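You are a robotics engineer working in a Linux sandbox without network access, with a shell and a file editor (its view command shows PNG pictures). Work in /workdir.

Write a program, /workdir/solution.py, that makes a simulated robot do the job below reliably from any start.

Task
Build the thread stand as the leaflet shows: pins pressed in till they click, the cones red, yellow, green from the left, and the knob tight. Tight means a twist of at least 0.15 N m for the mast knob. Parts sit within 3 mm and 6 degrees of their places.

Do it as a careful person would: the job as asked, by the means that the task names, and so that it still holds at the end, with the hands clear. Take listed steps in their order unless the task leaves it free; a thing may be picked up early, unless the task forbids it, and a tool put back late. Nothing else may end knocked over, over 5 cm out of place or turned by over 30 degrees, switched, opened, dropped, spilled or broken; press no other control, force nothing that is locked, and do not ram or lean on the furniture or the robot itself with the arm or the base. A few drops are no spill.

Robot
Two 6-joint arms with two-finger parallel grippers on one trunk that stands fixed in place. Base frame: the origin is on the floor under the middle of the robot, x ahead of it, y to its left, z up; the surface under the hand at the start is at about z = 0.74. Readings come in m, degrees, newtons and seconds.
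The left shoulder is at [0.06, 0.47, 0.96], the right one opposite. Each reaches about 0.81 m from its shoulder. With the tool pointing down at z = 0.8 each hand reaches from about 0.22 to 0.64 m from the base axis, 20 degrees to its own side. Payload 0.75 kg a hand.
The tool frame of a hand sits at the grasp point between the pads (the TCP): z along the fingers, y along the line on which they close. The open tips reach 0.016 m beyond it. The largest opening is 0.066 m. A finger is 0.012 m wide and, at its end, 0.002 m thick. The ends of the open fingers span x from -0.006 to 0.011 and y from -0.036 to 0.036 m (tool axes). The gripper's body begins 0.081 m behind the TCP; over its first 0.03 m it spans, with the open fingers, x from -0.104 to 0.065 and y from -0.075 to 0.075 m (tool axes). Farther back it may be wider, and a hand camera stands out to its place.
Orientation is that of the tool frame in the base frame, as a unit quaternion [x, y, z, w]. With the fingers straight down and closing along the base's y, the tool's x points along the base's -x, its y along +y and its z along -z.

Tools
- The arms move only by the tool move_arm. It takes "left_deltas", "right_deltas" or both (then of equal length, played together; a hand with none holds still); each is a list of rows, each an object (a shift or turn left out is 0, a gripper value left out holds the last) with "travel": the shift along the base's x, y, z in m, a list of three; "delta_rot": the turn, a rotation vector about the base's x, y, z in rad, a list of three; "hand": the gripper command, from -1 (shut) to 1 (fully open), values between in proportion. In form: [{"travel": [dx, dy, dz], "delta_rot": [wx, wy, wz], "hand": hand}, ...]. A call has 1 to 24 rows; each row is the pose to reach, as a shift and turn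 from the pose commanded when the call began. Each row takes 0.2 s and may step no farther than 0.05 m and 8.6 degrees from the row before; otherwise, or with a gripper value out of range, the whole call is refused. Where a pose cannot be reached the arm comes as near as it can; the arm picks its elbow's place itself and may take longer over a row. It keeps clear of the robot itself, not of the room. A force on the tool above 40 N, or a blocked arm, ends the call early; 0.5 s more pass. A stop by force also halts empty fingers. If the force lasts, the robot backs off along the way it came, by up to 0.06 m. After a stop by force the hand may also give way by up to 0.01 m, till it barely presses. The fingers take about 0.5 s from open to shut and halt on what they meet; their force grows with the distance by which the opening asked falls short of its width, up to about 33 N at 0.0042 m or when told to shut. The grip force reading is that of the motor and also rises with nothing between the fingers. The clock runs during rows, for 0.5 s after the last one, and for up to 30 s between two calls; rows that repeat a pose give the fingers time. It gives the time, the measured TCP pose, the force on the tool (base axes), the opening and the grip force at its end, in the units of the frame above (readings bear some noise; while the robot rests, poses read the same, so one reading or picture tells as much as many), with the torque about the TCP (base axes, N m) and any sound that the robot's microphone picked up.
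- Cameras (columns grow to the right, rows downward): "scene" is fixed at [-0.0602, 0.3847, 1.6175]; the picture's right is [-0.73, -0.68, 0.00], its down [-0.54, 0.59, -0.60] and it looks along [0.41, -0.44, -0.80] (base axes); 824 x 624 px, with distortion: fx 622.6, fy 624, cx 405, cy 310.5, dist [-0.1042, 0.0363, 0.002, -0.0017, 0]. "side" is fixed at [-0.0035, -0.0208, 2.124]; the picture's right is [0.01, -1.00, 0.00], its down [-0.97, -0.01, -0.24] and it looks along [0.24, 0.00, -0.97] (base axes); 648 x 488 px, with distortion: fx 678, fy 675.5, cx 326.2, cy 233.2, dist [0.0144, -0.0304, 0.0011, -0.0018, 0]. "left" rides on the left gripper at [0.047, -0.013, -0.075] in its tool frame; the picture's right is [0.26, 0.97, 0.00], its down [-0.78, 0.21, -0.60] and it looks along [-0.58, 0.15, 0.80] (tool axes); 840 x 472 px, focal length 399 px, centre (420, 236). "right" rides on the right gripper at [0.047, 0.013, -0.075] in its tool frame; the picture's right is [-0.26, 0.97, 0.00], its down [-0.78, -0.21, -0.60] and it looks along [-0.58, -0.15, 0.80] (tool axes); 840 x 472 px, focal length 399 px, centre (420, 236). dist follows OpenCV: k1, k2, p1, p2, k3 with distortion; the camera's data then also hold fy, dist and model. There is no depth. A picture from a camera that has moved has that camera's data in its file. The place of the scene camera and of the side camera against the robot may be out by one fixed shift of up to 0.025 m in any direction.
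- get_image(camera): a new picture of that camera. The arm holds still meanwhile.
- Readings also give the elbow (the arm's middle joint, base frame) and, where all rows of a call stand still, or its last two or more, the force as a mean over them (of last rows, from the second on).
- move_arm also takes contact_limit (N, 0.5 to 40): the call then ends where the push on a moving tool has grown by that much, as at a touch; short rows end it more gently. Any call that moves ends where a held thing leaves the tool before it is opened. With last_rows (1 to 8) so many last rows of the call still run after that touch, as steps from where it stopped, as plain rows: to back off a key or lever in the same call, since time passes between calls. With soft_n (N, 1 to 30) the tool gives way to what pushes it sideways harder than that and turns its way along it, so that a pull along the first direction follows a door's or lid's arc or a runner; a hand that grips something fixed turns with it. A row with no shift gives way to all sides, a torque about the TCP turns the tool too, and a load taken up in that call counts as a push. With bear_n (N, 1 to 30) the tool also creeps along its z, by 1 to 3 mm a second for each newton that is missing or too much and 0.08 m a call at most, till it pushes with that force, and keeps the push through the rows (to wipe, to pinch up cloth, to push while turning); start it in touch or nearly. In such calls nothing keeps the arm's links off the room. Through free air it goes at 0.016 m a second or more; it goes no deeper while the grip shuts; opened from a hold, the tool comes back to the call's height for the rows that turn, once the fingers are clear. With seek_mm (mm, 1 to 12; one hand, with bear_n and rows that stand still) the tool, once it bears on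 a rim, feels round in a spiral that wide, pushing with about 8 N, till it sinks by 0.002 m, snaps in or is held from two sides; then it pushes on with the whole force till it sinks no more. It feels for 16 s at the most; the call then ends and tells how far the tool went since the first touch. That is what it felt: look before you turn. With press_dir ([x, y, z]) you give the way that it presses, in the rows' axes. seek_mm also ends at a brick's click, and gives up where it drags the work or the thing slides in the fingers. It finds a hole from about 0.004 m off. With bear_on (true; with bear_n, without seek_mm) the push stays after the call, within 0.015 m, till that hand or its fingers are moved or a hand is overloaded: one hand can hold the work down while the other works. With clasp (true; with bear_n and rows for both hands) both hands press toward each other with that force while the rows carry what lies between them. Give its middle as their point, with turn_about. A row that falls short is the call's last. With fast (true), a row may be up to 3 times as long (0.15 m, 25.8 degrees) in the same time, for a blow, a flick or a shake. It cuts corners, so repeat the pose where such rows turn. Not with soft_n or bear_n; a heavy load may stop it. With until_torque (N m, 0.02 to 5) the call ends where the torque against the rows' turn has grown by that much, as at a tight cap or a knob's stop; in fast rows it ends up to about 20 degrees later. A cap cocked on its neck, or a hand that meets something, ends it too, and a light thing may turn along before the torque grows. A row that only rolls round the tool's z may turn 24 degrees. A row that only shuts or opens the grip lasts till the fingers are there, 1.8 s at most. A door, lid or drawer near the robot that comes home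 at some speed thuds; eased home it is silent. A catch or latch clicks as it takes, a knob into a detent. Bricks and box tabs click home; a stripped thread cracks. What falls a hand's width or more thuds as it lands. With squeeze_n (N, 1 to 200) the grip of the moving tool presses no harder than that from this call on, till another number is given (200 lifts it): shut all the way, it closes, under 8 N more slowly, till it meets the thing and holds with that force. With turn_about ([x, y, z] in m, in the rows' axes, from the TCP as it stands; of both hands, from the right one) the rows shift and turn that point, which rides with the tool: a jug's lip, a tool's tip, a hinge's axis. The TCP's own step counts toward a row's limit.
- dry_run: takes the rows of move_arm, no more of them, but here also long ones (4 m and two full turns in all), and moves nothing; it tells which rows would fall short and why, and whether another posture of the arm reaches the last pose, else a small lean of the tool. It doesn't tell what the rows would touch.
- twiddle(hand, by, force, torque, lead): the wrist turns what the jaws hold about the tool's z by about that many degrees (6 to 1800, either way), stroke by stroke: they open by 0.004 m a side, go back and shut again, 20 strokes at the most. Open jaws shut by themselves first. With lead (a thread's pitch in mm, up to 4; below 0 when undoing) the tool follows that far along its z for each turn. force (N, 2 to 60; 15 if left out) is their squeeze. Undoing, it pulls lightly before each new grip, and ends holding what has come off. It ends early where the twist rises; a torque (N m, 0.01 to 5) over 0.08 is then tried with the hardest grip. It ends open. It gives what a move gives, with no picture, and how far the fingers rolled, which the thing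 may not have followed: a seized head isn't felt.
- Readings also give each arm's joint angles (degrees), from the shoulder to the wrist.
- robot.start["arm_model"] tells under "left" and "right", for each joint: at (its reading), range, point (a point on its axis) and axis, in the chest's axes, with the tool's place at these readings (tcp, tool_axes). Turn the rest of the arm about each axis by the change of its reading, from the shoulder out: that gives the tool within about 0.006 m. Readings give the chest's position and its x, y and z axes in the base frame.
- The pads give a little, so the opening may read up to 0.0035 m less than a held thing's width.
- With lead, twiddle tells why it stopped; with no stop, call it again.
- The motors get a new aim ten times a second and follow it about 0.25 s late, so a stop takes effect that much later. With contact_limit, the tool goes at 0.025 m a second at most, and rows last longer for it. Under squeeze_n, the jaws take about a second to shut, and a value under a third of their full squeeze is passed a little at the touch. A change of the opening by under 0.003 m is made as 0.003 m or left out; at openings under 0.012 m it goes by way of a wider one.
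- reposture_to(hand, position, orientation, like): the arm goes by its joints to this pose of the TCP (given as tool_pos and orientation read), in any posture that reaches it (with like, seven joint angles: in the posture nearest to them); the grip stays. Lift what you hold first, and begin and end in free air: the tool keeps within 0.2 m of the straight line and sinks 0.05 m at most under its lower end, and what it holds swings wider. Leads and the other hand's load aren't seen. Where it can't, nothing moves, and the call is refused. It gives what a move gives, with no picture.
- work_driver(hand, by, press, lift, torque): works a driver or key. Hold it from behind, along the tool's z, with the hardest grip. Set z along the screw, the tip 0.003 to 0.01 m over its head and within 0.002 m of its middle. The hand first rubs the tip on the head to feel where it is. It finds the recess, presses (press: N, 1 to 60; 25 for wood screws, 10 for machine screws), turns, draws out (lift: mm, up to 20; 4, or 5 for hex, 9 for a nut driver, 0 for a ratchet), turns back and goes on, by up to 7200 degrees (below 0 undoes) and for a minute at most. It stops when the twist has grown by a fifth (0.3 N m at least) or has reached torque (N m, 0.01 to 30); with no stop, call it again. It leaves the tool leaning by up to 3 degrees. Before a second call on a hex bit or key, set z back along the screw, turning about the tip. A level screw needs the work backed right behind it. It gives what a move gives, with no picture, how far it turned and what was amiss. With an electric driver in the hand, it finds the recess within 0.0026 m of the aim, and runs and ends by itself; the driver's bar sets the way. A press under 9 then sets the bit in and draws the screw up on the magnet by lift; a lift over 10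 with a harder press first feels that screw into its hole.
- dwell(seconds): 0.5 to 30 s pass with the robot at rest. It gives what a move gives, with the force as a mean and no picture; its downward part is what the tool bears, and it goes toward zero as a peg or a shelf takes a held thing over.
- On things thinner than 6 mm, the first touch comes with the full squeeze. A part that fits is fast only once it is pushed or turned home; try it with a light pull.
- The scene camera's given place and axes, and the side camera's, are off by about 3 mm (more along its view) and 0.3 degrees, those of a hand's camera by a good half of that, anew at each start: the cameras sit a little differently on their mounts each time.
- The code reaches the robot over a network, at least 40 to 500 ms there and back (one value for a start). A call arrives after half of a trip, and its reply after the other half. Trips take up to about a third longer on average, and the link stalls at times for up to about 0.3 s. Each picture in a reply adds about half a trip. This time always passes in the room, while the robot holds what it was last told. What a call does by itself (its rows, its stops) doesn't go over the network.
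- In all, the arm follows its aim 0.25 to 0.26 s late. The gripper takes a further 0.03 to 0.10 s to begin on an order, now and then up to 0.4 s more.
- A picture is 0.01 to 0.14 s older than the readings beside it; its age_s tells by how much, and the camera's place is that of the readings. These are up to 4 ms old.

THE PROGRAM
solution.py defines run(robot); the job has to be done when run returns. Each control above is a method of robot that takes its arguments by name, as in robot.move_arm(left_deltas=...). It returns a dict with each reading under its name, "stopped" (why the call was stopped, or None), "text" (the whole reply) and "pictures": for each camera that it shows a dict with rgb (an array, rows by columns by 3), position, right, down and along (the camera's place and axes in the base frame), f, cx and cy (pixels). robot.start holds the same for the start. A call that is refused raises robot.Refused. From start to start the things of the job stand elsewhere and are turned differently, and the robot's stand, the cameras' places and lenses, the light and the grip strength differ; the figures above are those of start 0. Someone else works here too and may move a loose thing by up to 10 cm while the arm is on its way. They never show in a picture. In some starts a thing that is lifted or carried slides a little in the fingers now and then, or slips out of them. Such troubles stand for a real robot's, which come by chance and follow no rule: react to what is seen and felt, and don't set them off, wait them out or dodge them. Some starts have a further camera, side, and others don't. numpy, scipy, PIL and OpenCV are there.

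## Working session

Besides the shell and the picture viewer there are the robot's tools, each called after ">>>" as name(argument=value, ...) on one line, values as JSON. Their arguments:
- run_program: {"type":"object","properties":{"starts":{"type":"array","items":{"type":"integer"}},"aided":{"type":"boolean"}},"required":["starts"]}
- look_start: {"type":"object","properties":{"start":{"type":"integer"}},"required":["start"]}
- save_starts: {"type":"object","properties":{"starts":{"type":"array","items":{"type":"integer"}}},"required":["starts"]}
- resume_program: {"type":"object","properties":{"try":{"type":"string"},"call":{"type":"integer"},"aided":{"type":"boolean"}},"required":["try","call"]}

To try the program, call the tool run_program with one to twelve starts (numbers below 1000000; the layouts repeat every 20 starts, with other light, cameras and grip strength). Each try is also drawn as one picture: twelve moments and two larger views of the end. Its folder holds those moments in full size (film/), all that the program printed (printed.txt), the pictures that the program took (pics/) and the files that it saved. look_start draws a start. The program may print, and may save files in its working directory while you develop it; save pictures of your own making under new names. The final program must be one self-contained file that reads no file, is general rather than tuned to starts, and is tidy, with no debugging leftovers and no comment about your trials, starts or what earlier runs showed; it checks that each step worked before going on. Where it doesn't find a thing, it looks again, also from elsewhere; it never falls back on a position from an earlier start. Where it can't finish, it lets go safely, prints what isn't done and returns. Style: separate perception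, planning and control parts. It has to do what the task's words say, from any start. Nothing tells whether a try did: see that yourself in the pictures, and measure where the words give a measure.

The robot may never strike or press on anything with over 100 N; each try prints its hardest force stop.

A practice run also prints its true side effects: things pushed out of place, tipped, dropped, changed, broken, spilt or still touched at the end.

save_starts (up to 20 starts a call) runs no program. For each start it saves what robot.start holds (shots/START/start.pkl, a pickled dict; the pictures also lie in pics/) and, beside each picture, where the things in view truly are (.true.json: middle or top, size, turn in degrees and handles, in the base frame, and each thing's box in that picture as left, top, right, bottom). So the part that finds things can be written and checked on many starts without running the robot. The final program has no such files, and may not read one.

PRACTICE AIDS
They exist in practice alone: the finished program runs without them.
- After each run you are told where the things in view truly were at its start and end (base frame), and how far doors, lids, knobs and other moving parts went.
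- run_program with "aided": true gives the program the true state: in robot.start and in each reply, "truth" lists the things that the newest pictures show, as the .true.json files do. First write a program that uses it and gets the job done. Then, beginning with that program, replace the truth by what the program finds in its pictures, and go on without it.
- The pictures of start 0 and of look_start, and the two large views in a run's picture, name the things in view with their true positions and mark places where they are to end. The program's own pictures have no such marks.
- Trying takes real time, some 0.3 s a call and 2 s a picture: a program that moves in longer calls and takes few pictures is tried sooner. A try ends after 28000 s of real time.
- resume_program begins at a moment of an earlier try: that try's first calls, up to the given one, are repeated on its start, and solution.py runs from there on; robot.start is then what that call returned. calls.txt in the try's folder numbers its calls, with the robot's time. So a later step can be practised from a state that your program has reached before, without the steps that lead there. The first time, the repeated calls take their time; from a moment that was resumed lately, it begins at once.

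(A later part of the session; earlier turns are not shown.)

View /tmp/m.png

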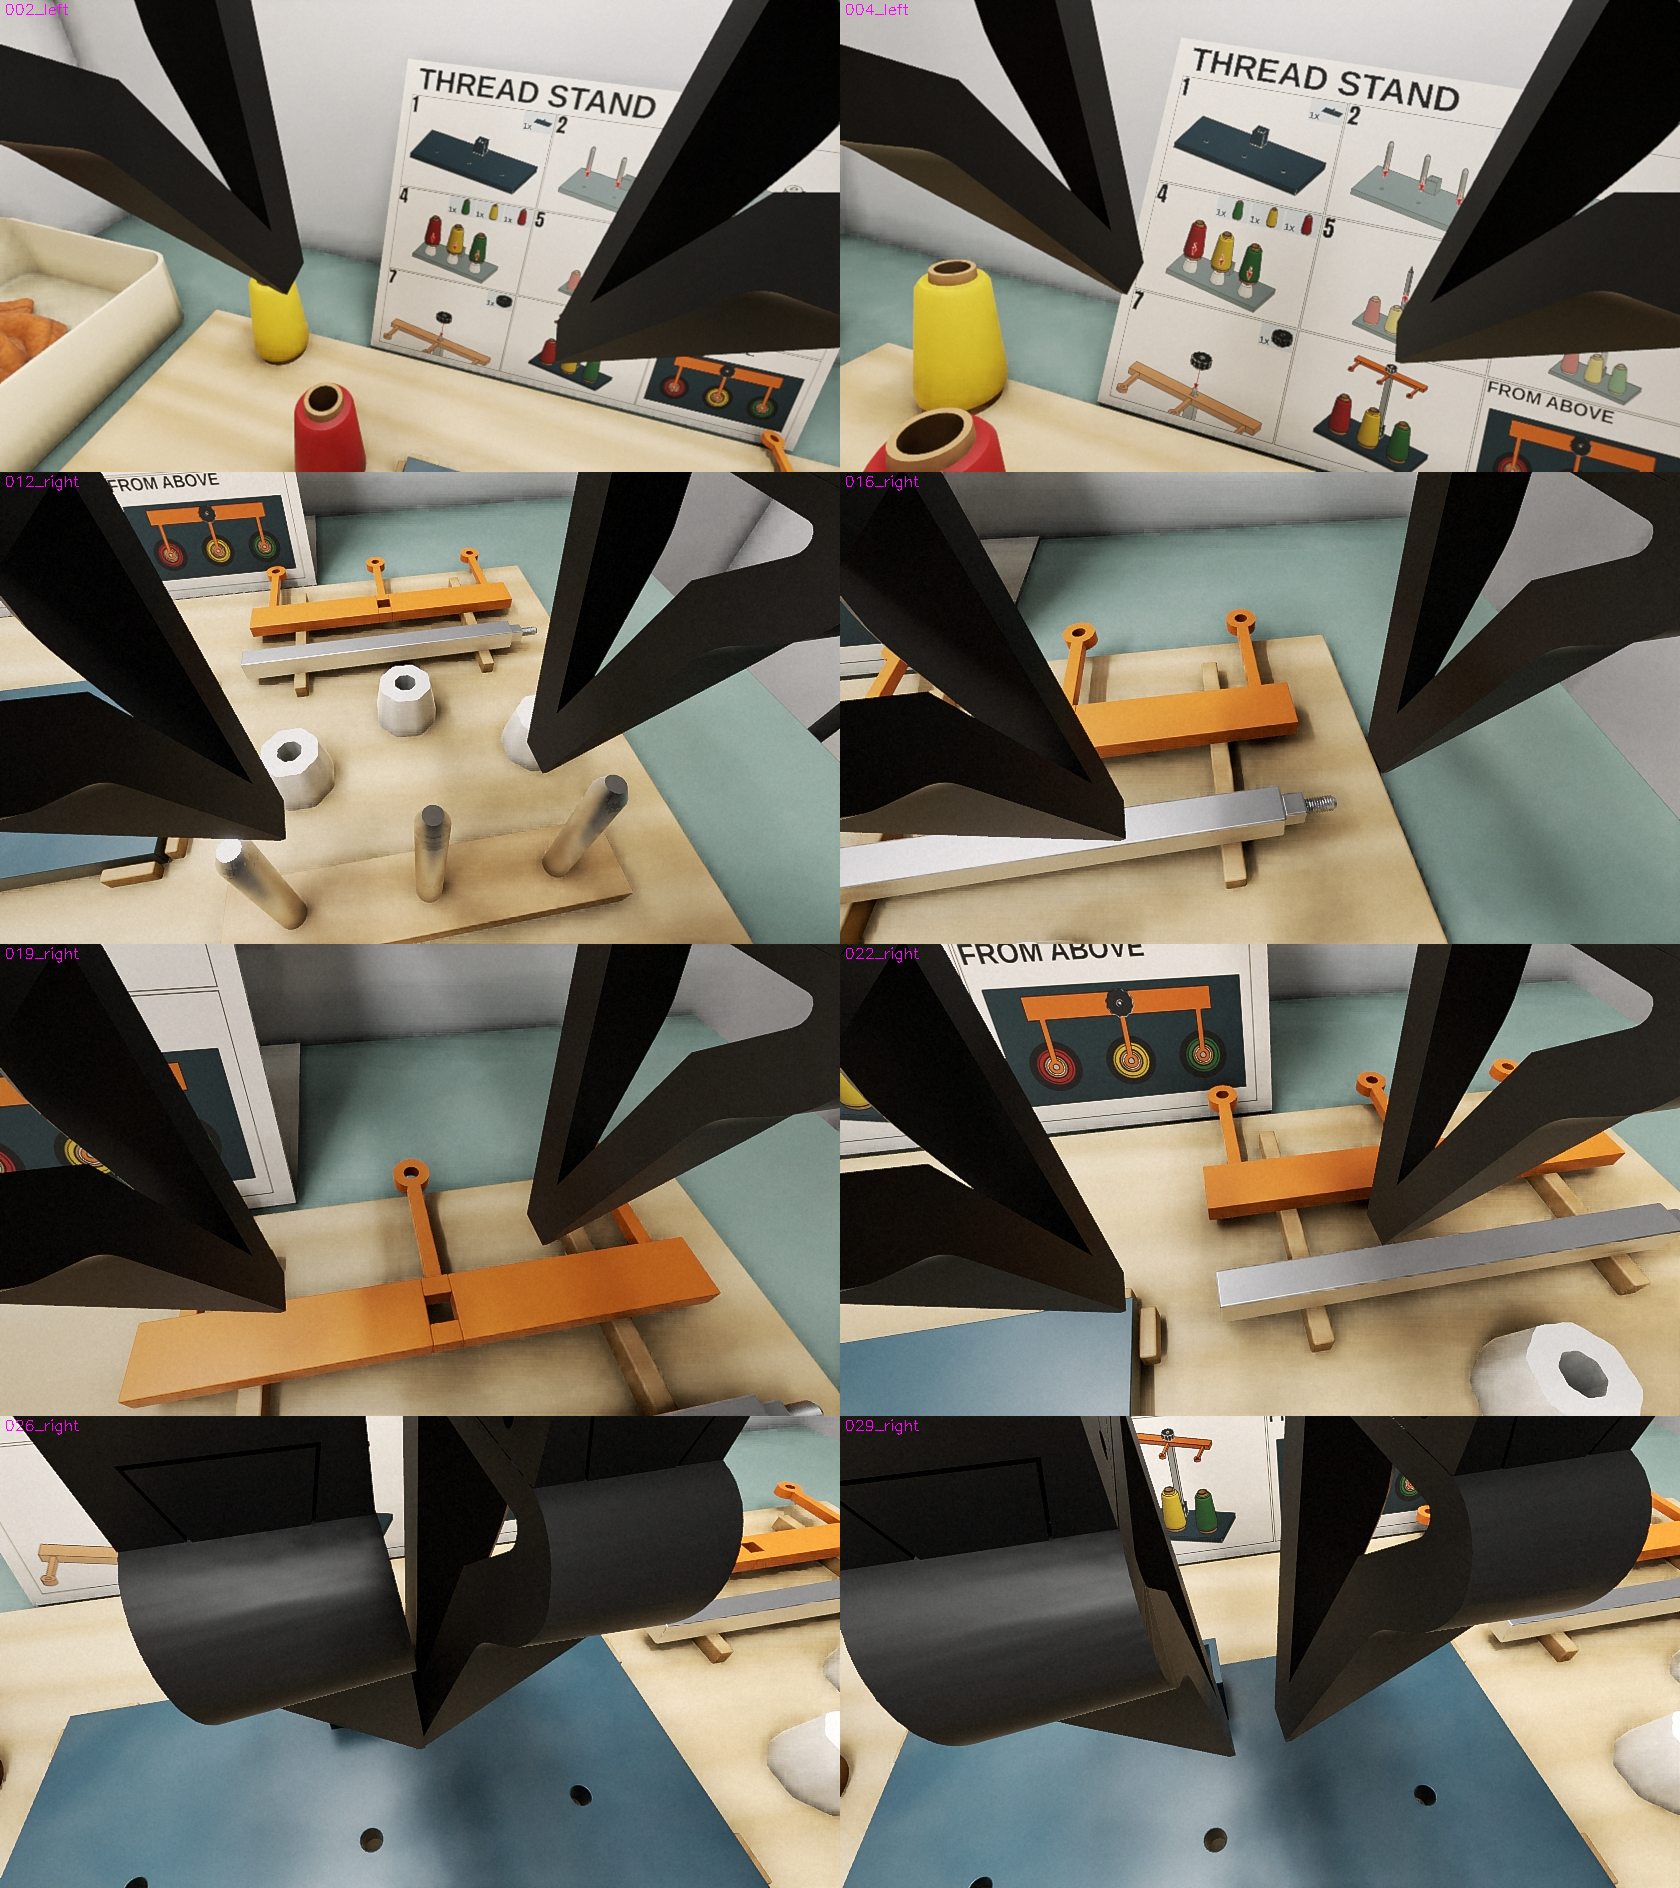

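```bash
cd /workdir; cat > /tmp/a.py <<'E'
import pickle,numpy as np
from scipy.spatial.transform import Rotation as Rot
np.set_printoptions(precision=4,suppress=True,linewidth=200)
for s in range(0,20):
    st=pickle.load(open(f'shots/{s}/start.pkl','rb'))
    out=[]
    for h in ['left','right']:
        p=st['pictures'][h]; R=Rot.from_quat(st[h+'_orientation']).as_matrix()
        out.append(f"{h} f={p['f']} {p['rgb'].shape[:2]} {R.T@(p['position']-np.array(st[h+'_tool_pos']))} {R.T@p['along']} {p.get('dist')}")
    if s<6 or s>17: print(s,*out, st['pictures']['scene']['position'],st['pictures']['scene']['f'],st['pictures']['side']['position'],st['pictures']['side']['f'])
E
python3 /tmp/a.py
```

```text
0 left f=399.1 (472, 840) [ 0.047  -0.0122 -0.0749] [-0.5778  0.1524  0.8018] None right f=399.1 (472, 840) [ 0.0472  0.0128 -0.0754] [-0.5785 -0.1551  0.8008] None [-0.0602  0.3847  1.6175] 622.6 [-0.0035 -0.0208  2.124 ] 678.0
1 left f=399.1 (472, 840) [ 0.0471 -0.0131 -0.075 ] [-0.5765  0.1527  0.8027] None right f=399.1 (472, 840) [ 0.0473  0.0121 -0.0752] [-0.5771 -0.1541  0.802 ] None [0.0665 0.4694 1.6384] 672.7 [-0.0787 -0.2079  2.0653] 678.0
2 left f=399.1 (472, 840) [ 0.0468 -0.0129 -0.075 ] [-0.5766  0.1535  0.8024] None right f=399.1 (472, 840) [ 0.0464  0.0126 -0.0754] [-0.5766 -0.1533  0.8025] None [ 0.5455 -0.5866  1.4471] 564.4 [0.1032 0.1576 1.7398] 573.0
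3 left f=399.1 (472, 840) [ 0.0469 -0.0121 -0.0748] [-0.5774  0.1529  0.8021] None right f=399.1 (472, 840) [ 0.0474  0.0129 -0.0751] [-0.5757 -0.1523  0.8033] None [ 0.486  -0.6159  1.4777] 561.9 [-0.1745 -0.0536  2.0379] 678.0
4 left f=399.1 (472, 840) [ 0.0474 -0.0128 -0.0753] [-0.5762  0.1534  0.8028] None right f=399.1 (472, 840) [ 0.0468  0.0121 -0.0754] [-0.5757 -0.1513  0.8035] None [-0.0576  0.5067  1.5752] 624.3 [ 0.0045 -0.0757  2.1052] 678.0
5 left f=399.1 (472, 840) [ 0.0468 -0.0116 -0.0752] [-0.5776  0.1544  0.8016] None right f=399.1 (472, 840) [ 0.047   0.0124 -0.0754] [-0.576  -0.1518  0.8032] None [-0.0159 -0.3945  1.614 ] 600.0 [-0.128   0.0434  2.053 ] 678.0
18 left f=399.1 (472, 840) [ 0.0478 -0.0125 -0.0749] [-0.5762  0.1527  0.8028] None right f=399.1 (472, 840) [ 0.0474  0.0124 -0.0753] [-0.5761 -0.1543  0.8027] None [-0.1265  0.6127  1.4208] 665.4 [0.0651 0.1444 1.7459] 587.9
19 left f=399.1 (472, 840) [ 0.0468 -0.0127 -0.0752] [-0.5764  0.1535  0.8026] None right f=399.1 (472, 840) [ 0.0468  0.0123 -0.0755] [-0.5772 -0.1528  0.8023] None [-0.0948  0.5641  1.4606] 640.6 [ 0.124  -0.0586  1.7752] 522.9
```

>>> save_starts(starts=[20,41,62,83,104,125,146,167,188,209,1010,2011,3012,4013,5014,6015,7016,8017,9018,10019])

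```text
shots/20: start.pkl, pics/000_scene.true.json, pics/000_right.true.json, pics/000_left.true.json, pics/000_side.true.json
shots/41: start.pkl, pics/000_scene.true.json, pics/000_right.true.json, pics/000_left.true.json, pics/000_side.true.json
shots/62: start.pkl, pics/000_scene.true.json, pics/000_right.true.json, pics/000_left.true.json, pics/000_side.true.json
shots/83: start.pkl, pics/000_scene.true.json, pics/000_right.true.json, pics/000_left.true.json, pics/000_side.true.json
shots/104: start.pkl, pics/000_scene.true.json, pics/000_right.true.json, pics/000_left.true.json, pics/000_side.true.json
shots/125: start.pkl, pics/000_scene.true.json, pics/000_right.true.json, pics/000_left.true.json, pics/000_side.true.json
shots/146: start.pkl, pics/000_scene.true.json, pics/000_right.true.json, pics/000_left.true.json, pics/000_side.true.json
shots/167: start.pkl, pics/000_scene.true.json, pics/000_right.true.json, pics/000_left.true.json, pics/000_side.true.json
shots/188: start.pkl, pics/000_scene.true.json, pics/000_right.true.json, pics/000_left.true.json, pics/000_side.true.json
shots/209: start.pkl, pics/000_scene.true.json, pics/000_right.true.json, pics/000_left.true.json, pics/000_side.true.json
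shots/1010: start.pkl, pics/000_scene.true.json, pics/000_right.true.json, pics/000_left.true.json, pics/000_side.true.json
shots/2011: start.pkl, pics/000_scene.true.json, pics/000_right.true.json, pics/000_left.true.json, pics/000_side.true.json
shots/3012: start.pkl, pics/000_scene.true.json, pics/000_right.true.json, pics/000_left.true.json, pics/000_side.true.json
shots/4013: start.pkl, pics/000_scene.true.json, pics/000_right.true.json, pics/000_left.true.json, pics/000_side.true.json
shots/5014: start.pkl, pics/000_scene.true.json, pics/000_right.true.json, pics/000_left.true.json, pics/000_side.true.json
shots/6015: start.pkl, pics/000_scene.true.json, pics/000_right.true.json, pics/000_left.true.json, pics/000_side.true.json
shots/7016: start.pkl, pics/000_scene.true.json, pics/000_right.true.json, pics/000_left.true.json, pics/000_side.true.json
shots/8017: start.pkl, pics/000_scene.true.json, pics/000_right.true.json, pics/000_left.true.json, pics/000_side.true.json
shots/9018: start.pkl, pics/000_scene.true.json, pics/000_right.true.json, pics/000_left.true.json, pics/000_side.true.json
shots/10019: start.pkl, pics/000_scene.true.json, pics/000_right.true.json, pics/000_left.true.json, pics/000_side.true.json
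```

```bash
cd /workdir; cat > /tmp/a.py <<'E'
import pickle,numpy as np,json,glob
from scipy.spatial.transform import Rotation as Rot
np.set_printoptions(precision=4,suppress=True,linewidth=200)
for s in [20, 41, 62, 83, 104, 125, 146, 167, 188, 209, 1010, 2011, 3012, 4013, 5014, 6015, 7016, 8017, 9018, 10019]:
    st=pickle.load(open(f'shots/{s}/start.pkl','rb'))
    th={}
    for f in glob.glob(f'shots/{s}/pics/*.true.json'):
        for t in json.load(open(f))['things']:
            th[(t['name'],tuple(t['centre']))]=t
    b=[t for t in th.values() if t['name']=='stand base'][0]
    k=[t['centre'] for t in th.values() if t['name']=='mast knob']
    print(s,list(st['pictures']),b['centre'],k,st['pictures']['left']['f'],st['pictures']['scene']['position'],st['left_tool_pos'])
E
python3 /tmp/a.py
```

```text
20 ['scene', 'right', 'left', 'side'] [0.372, -0.02, 0.772] [[0.262, 0.267, 0.757]] 399.1 [ 0.1963 -0.6348  1.5672] [0.2804, 0.0673, 1.058]
41 ['scene', 'right', 'left', 'side'] [0.372, 0.03, 0.772] [[0.343, 0.333, 0.757]] 399.1 [-0.0659  0.2011  2.0796] [0.2834, 0.0536, 1.044]
62 ['scene', 'right', 'left', 'side'] [0.422, 0.08, 0.772] [[0.396, 0.372, 0.757]] 399.1 [-0.0053 -0.3779  1.5777] [0.3707, 0.1915, 1.0113]
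83 ['scene', 'right', 'left', 'side'] [0.372, 0.03, 0.772] [[0.305, 0.327, 0.757]] 399.1 [-0.1998 -0.5575  1.3458] [0.3341, 0.1141, 1.0282]
104 ['scene', 'right', 'left', 'side'] [0.422, 0.08, 0.772] [[0.33, 0.39, 0.757]] 399.1 [ 0.3077 -0.5548  1.5559] [0.3263, 0.1341, 1.0312]
125 ['scene', 'right', 'left', 'side'] [0.372, 0.03, 0.772] [[0.352, 0.328, 0.757]] 399.1 [ 0.1868 -0.5203  1.5878] [0.3446, 0.0733, 0.9626]
146 ['scene', 'right', 'left', 'side'] [0.422, 0.08, 0.772] [[0.33, 0.39, 0.757]] 399.1 [ 0.15   -0.4643  1.6331] [0.3177, 0.1533, 1.0303]
167 ['scene', 'right', 'left', 'side'] [0.372, 0.03, 0.772] [[0.346, 0.311, 0.757]] 399.1 [-0.0154  0.5354  1.4969] [0.3457, 0.0648, 0.9868]
188 ['scene', 'right', 'left', 'side'] [0.372, 0.03, 0.772] [[0.332, 0.338, 0.757]] 399.1 [ 0.4437 -0.704   1.4132] [0.3383, 0.0987, 1.0027]
209 ['scene', 'right', 'left', 'side'] [0.422, 0.08, 0.772] [[0.437, 0.406, 0.757]] 399.1 [ 0.2051 -0.4851  1.5727] [0.3143, 0.1606, 1.0379]
1010 ['scene', 'right', 'left', 'side'] [0.422, -0.02, 0.772] [[0.33, 0.29, 0.757]] 399.1 [ 0.1483 -0.6465  1.4983] [0.28, 0.0695, 1.0442]
2011 ['scene', 'right', 'left', 'side'] [0.372, 0.08, 0.772] [[0.334, 0.401, 0.757]] 399.1 [0.0626 0.5548 1.6106] [0.3925, 0.1402, 0.9627]
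3012 ['scene', 'right', 'left', 'side'] [0.372, 0.03, 0.772] [[0.28, 0.34, 0.757]] 399.1 [-0.1629 -0.5602  1.3765] [0.3355, 0.1084, 1.0139]
4013 ['scene', 'right', 'left', 'side'] [0.422, -0.02, 0.772] [[0.332, 0.309, 0.757]] 399.1 [-0.0109  0.2753  2.0483] [0.2871, 0.0255, 1.0439]
5014 ['scene', 'right', 'left', 'side'] [0.372, 0.08, 0.772] [[0.385, 0.39, 0.757]] 399.1 [0.128  0.5469 1.6594] [0.3735, 0.1858, 1.0027]
6015 ['scene', 'right', 'left', 'side'] [0.372, 0.08, 0.772] [[0.273, 0.41, 0.757]] 399.1 [-0.1632 -0.4131  1.4817] [0.3365, 0.1049, 1.0338]
7016 ['scene', 'right', 'left', 'side'] [0.372, 0.03, 0.772] [[0.307, 0.351, 0.757]] 399.1 [-0.1642 -0.4705  1.472 ] [0.3362, 0.1047, 0.9871]
8017 ['scene', 'right', 'left', 'side'] [0.372, 0.03, 0.772] [[0.35, 0.32, 0.757]] 399.1 [-0.0539  0.546   1.4731] [0.3447, 0.0692, 0.9624]
9018 ['scene', 'right', 'left', 'side'] [0.372, 0.08, 0.772] [[0.304, 0.365, 0.757]] 399.1 [-0.257  -0.4562  1.333 ] [0.2739, 0.09, 1.0711]
10019 ['scene', 'right', 'left', 'side'] [0.372, 0.03, 0.772] [[0.346, 0.311, 0.757]] 399.1 [-0.2316 -0.5522  1.3389] [0.3485, 0.0499, 0.9623]
```

```bash
cd /workdir; cat > dev/kin0.py <<'E'
import numpy as np
from scipy.spatial.transform import Rotation as Rot
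J=[0,1,3,4,5,6]
def unit(v): v=np.asarray(v,float); return v/np.linalg.norm(v)
def skew(v): return np.array([[0,-v[2],v[1]],[v[2],0,-v[0]],[-v[1],v[0],0]])
def expm(w):
    a=np.linalg.norm(w)
    if a<1e-12: return np.eye(3)
    K=skew(w/a); return np.eye(3)+np.sin(a)*K+(1-np.cos(a))*K@K
def logm(R): return Rot.from_matrix(R).as_rotvec()
def pose(R,p):
    T=np.eye(4);T[:3,:3]=R;T[:3,3]=p;return T
class Chain:
    def __init__(s,start,h):
        m=start['arm_model'][h]; c=np.array([0,0,0.96])
        s.q0=np.radians(m['at'])[J]; s.lim=np.radians(m['range'])[J]
        s.pt=np.array(m['point'])[J]+c; s.ax=np.array([unit(a) for a in np.array(m['axis'])[J]])
        s.T0=pose(Rot.from_matrix(np.array(m['tool_axes']).T).as_matrix(),np.array(m['tcp'])+c)
    def fk(s,q,full=False):
        T=np.eye(4);A=[];P=[]
        for i in range(6):
            A.append(T[:3,:3]@s.ax[i]);P.append(T[:3,:3]@s.pt[i]+T[:3,3])
            R=expm(s.ax[i]*(q[i]-s.q0[i])); T=T@pose(R,s.pt[i]-R@s.pt[i])
        T=T@s.T0
        return (T,np.array(A),np.array(P)) if full else T
    def ik(s,T,q):
        q=np.array(q)
        for it in range(60):
            F,A,P=s.fk(q,True)
            e=np.r_[T[:3,3]-F[:3,3],0.2*logm(T[:3,:3]@F[:3,:3].T)]
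            if np.linalg.norm(e)<1e-5: break
            Jm=np.vstack([np.cross(A,F[:3,3]-P).T,0.2*A.T])
            d=np.linalg.solve(Jm.T@Jm+1e-5*np.eye(6),Jm.T@e)
            d*=min(1,0.4/np.abs(d).max()); q=np.clip(q+d,s.lim[:,0],s.lim[:,1])
        return q,np.linalg.norm(e)
DOWN=np.diag([-1.,1,-1])
def rz(d): return expm(np.radians([0,0,d]))
def ry(d): return expm(np.radians([0,d,0]))
def rx(d): return expm(np.radians([d,0,0]))
def rpose(r,h): return pose(Rot.from_quat(r[h+'_orientation']).as_matrix(),r[h+'_tool_pos'])
def rq(r,h): return np.radians(r[h+'_joint angles'])[J]
E
cat > solution.py <<'E'
import sys; sys.path.insert(0,'/workdir/dev')
from kin0 import *
import pickle
def run(robot):
    st={'r':robot.start}; log=[]
    rng=np.random.default_rng(1)
    base=np.array([t['centre'] for t in robot.start['truth'] if t['name']=='stand base'][0])
    ch={h:Chain(robot.start,h) for h in ('left','right')}
    def go(h,T,hand=None):
        F=rpose(st['r'],h); d=T[:3,3]-F[:3,3]; w=logm(T[:3,:3]@F[:3,:3].T)
        n=int(max(2,np.ceil(np.linalg.norm(d)/0.04),np.ceil(np.degrees(np.linalg.norm(w))/8)))
        rows=[{'travel':list(d*(i+1)/n),'delta_rot':list(w*(i+1)/n)} for i in range(n)]
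        if hand is not None: rows[0]['hand']=hand
        st['r']=robot.move_arm(**{h+'_deltas':rows})
        if st['r']['stopped']: print(st['r']['stopped'])
    def pic(c):
        r=robot.get_image(camera=c); log.append((c,r['pictures'][c],{k:v for k,v in st['r'].items() if k!='pictures'}))
    park={'left':pose(DOWN,[0.3,0.38,1.08]),'right':pose(DOWN,[0.3,-0.38,1.08])}
    for h in park: go(h,park[h])
    pic('scene');pic('side')
    for h,sg in (('left',1),('right',-1)):
        go(h,pose(DOWN,[0.3,sg*0.1,1.0]))
        n=0
        while n<22:
            R=rz(rng.uniform(-70,70))@ry(rng.uniform(-15,30))@rx(rng.uniform(-20,20))@DOWN
            aim=base+[rng.uniform(-.04,.04),rng.uniform(-.06,.06),-0.01]
            dirn=R@unit([-0.25,0.15*sg,0.95])
            cam=aim-dirn*rng.uniform(0.2,0.33)
            T=pose(R,cam-R@[0.047,-0.013*sg,-0.075])
            if T[2,3]<0.875 or T[0,3]>base[0]+0.06: continue
            q,e=ch[h].ik(T,rq(st['r'],h))
            if e>1e-3 or q[2]<np.radians(20) or q[4]<np.radians(25) or abs(q[5])>2.8: continue
            if abs(logm(R@rpose(st['r'],h)[:3,:3].T)).max()>1.5: continue
            go(h,T); pic(h); n+=1
        go(h,pose(DOWN,[0.3,sg*0.1,1.0]));go(h,park[h])
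    pickle.dump((dict(robot.start),log),open('log.pkl','wb'))
E
```

```text
(no output)
```

>>> run_program(starts=[0,2], aided=true)

```text
start 0: the program ran to its end; ended at 115 s after 98 calls; force stops 0; side effects: none; picture: runs/005_start0/film.png
truly, at the start (base frame, m): cone holder middle [0.345, -0.22, 0.764], turned -90.0 degrees; serger cone middle [0.412, 0.172, 0.801], turned -51.0 degrees; cone holder middle [0.383, -0.287, 0.764], turned 86.0 degrees; serger cone middle [0.518, 0.277, 0.801], turned 43.0 degrees; cone holder middle [0.345, -0.36, 0.764], turned -90.0 degrees; serger cone middle [0.29, 0.2, 0.801], turned -90.0 degrees; square mast middle [0.43, -0.288, 0.766], turned 2.0 degrees; thread guide middle [0.509, -0.285, 0.763], turned 90.0 degrees; spool pin middle [0.27, -0.22, 0.795], turned -90.0 degrees; spool pin middle [0.27, -0.28, 0.795], turned -90.0 degrees; spool pin middle [0.27, -0.34, 0.795], turned -90.0 degrees; mast knob middle [0.262, 0.267, 0.757], turned 21.0 degrees; stand base middle [0.372, -0.02, 0.772], turned -90.0 degrees; cone stand board middle [0.38, -0.02, 0.751], turned -90.0 degrees; thread stand leaflet middle [0.625, -0.02, 0.883], turned -90.0 degrees
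truly, at the end (base frame, m): cone holder middle [0.345, -0.22, 0.764], turned -90.0 degrees; serger cone middle [0.412, 0.172, 0.801], turned -51.0 degrees; cone holder middle [0.383, -0.287, 0.764], turned 86.0 degrees; serger cone middle [0.518, 0.277, 0.801], turned 43.0 degrees; cone holder middle [0.345, -0.36, 0.764], turned -90.0 degrees; serger cone middle [0.29, 0.2, 0.801], turned -90.0 degrees; square mast middle [0.43, -0.288, 0.766], turned 2.0 degrees; thread guide middle [0.509, -0.285, 0.763], turned 90.0 degrees; spool pin middle [0.27, -0.22, 0.795], turned -90.0 degrees; spool pin middle [0.27, -0.28, 0.795], turned -90.0 degrees; spool pin middle [0.27, -0.34, 0.795], turned -90.0 degrees; mast knob middle [0.262, 0.267, 0.757], turned 21.0 degrees; orange t-shirt middle [0.371, 0.526, 0.777], its own corners (two of the hem, then the upper outer ends) [[0.375, 0.447, 0.746], [0.367, 0.519, 0.746], [0.469, 0.575, 0.746], [0.294, 0.471, 0.746]], the middle of its top edge [0.394, 0.61, 0.75], 20% lying open; dryer basket middle [0.38, 0.523, 0.785], turned 0.0 degrees

start 2: the program ran to its end; ended at 114 s after 98 calls; force stops 0; side effects: none; picture: runs/005_start2/film.png
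truly, at the start (base frame, m): cone holder middle [0.382, -0.091, 0.764], turned 100.0 degrees; serger cone middle [0.468, 0.26, 0.801], turned 82.0 degrees; cone holder middle [0.303, -0.29, 0.764], turned 126.0 degrees; serger cone middle [0.485, 0.384, 0.801], turned 158.0 degrees; cone holder middle [0.416, -0.18, 0.764], turned -155.0 degrees; serger cone middle [0.34, 0.3, 0.801], turned -90.0 degrees; square mast middle [0.48, -0.188, 0.766], turned 1.0 degrees; thread guide middle [0.559, -0.185, 0.763], turned 90.0 degrees; spool pin middle [0.32, -0.12, 0.795], turned -90.0 degrees; spool pin middle [0.32, -0.18, 0.795], turned -90.0 degrees; spool pin middle [0.32, -0.24, 0.795], turned -90.0 degrees; mast knob middle [0.396, 0.372, 0.757], turned 105.0 degrees; stand base middle [0.422, 0.08, 0.772], turned -90.0 degrees; cone stand board middle [0.43, 0.08, 0.751], turned -90.0 degrees; thread stand leaflet middle [0.675, 0.08, 0.883], turned -90.0 degrees
truly, at the end (base frame, m): cone holder middle [0.382, -0.091, 0.764], turned 100.0 degrees; serger cone middle [0.468, 0.26, 0.801], turned 82.0 degrees; cone holder middle [0.303, -0.29, 0.764], turned 126.0 degrees; serger cone middle [0.485, 0.384, 0.801], turned 158.0 degrees; cone holder middle [0.416, -0.18, 0.764], turned -155.0 degrees; serger cone middle [0.34, 0.3, 0.801], turned -90.0 degrees; square mast middle [0.48, -0.188, 0.766], turned 1.0 degrees; thread guide middle [0.559, -0.185, 0.763], turned 90.0 degrees; spool pin middle [0.32, -0.12, 0.795], turned -90.0 degrees; spool pin middle [0.32, -0.18, 0.795], turned -90.0 degrees; spool pin middle [0.32, -0.24, 0.795], turned -90.0 degrees; mast knob middle [0.396, 0.372, 0.757], turned 105.0 degrees; orange t-shirt middle [0.421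, 0.626, 0.777], its own corners (two of the hem, then the upper outer ends) [[0.425, 0.547, 0.746], [0.417, 0.619, 0.746], [0.519, 0.675, 0.746], [0.344, 0.571, 0.746]], the middle of its top edge [0.444, 0.71, 0.75], 20% lying open; dryer basket middle [0.43, 0.623, 0.785], turned 0.0 degrees
```

```bash
cd /workdir; cat > dev/ov0.py <<'E'
import sys; sys.path.insert(0,'/workdir/dev')
from kin0 import *
import pickle,cv2
start,log=pickle.load(open(sys.argv[1]+'/log.pkl','rb'))
base=np.array([t['centre'] for t in start['truth'] if t['name']=='stand base'][0]);base[2]=0
def proj(p,X):
    R=np.array([p['right'],p['down'],p['along']]);c=(X-p['position'])@R.T
    return c[:,:2]/c[:,2:]*p['f']+[p['cx']-.5,p['cy']-.5]
ims=[]
for i in map(int,sys.argv[2:]):
    c,p,r=log[i]; im=p['rgb'][:,:,::-1].copy()
    X=base+np.array([[-.064,-.135,.761],[.064,-.135,.761],[.064,.135,.761],[-.064,.135,.761]])
    cv2.polylines(im,[np.int32(proj(p,X))],True,(0,0,255),1)
    for u in proj(p,base+np.array([[-.022,y,.761] for y in(-.09,0,.09)])): cv2.circle(im,tuple(np.int32(u)),3,(0,0,255))
    ims.append(cv2.rotate(im,cv2.ROTATE_180))
cv2.imwrite('/tmp/m.png',np.vstack([np.hstack(ims[i:i+2]) for i in range(0,len(ims),2)]))
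E
python3 dev/ov0.py runs/005_start0 3 10 26 35
```

```text
(no output)
```

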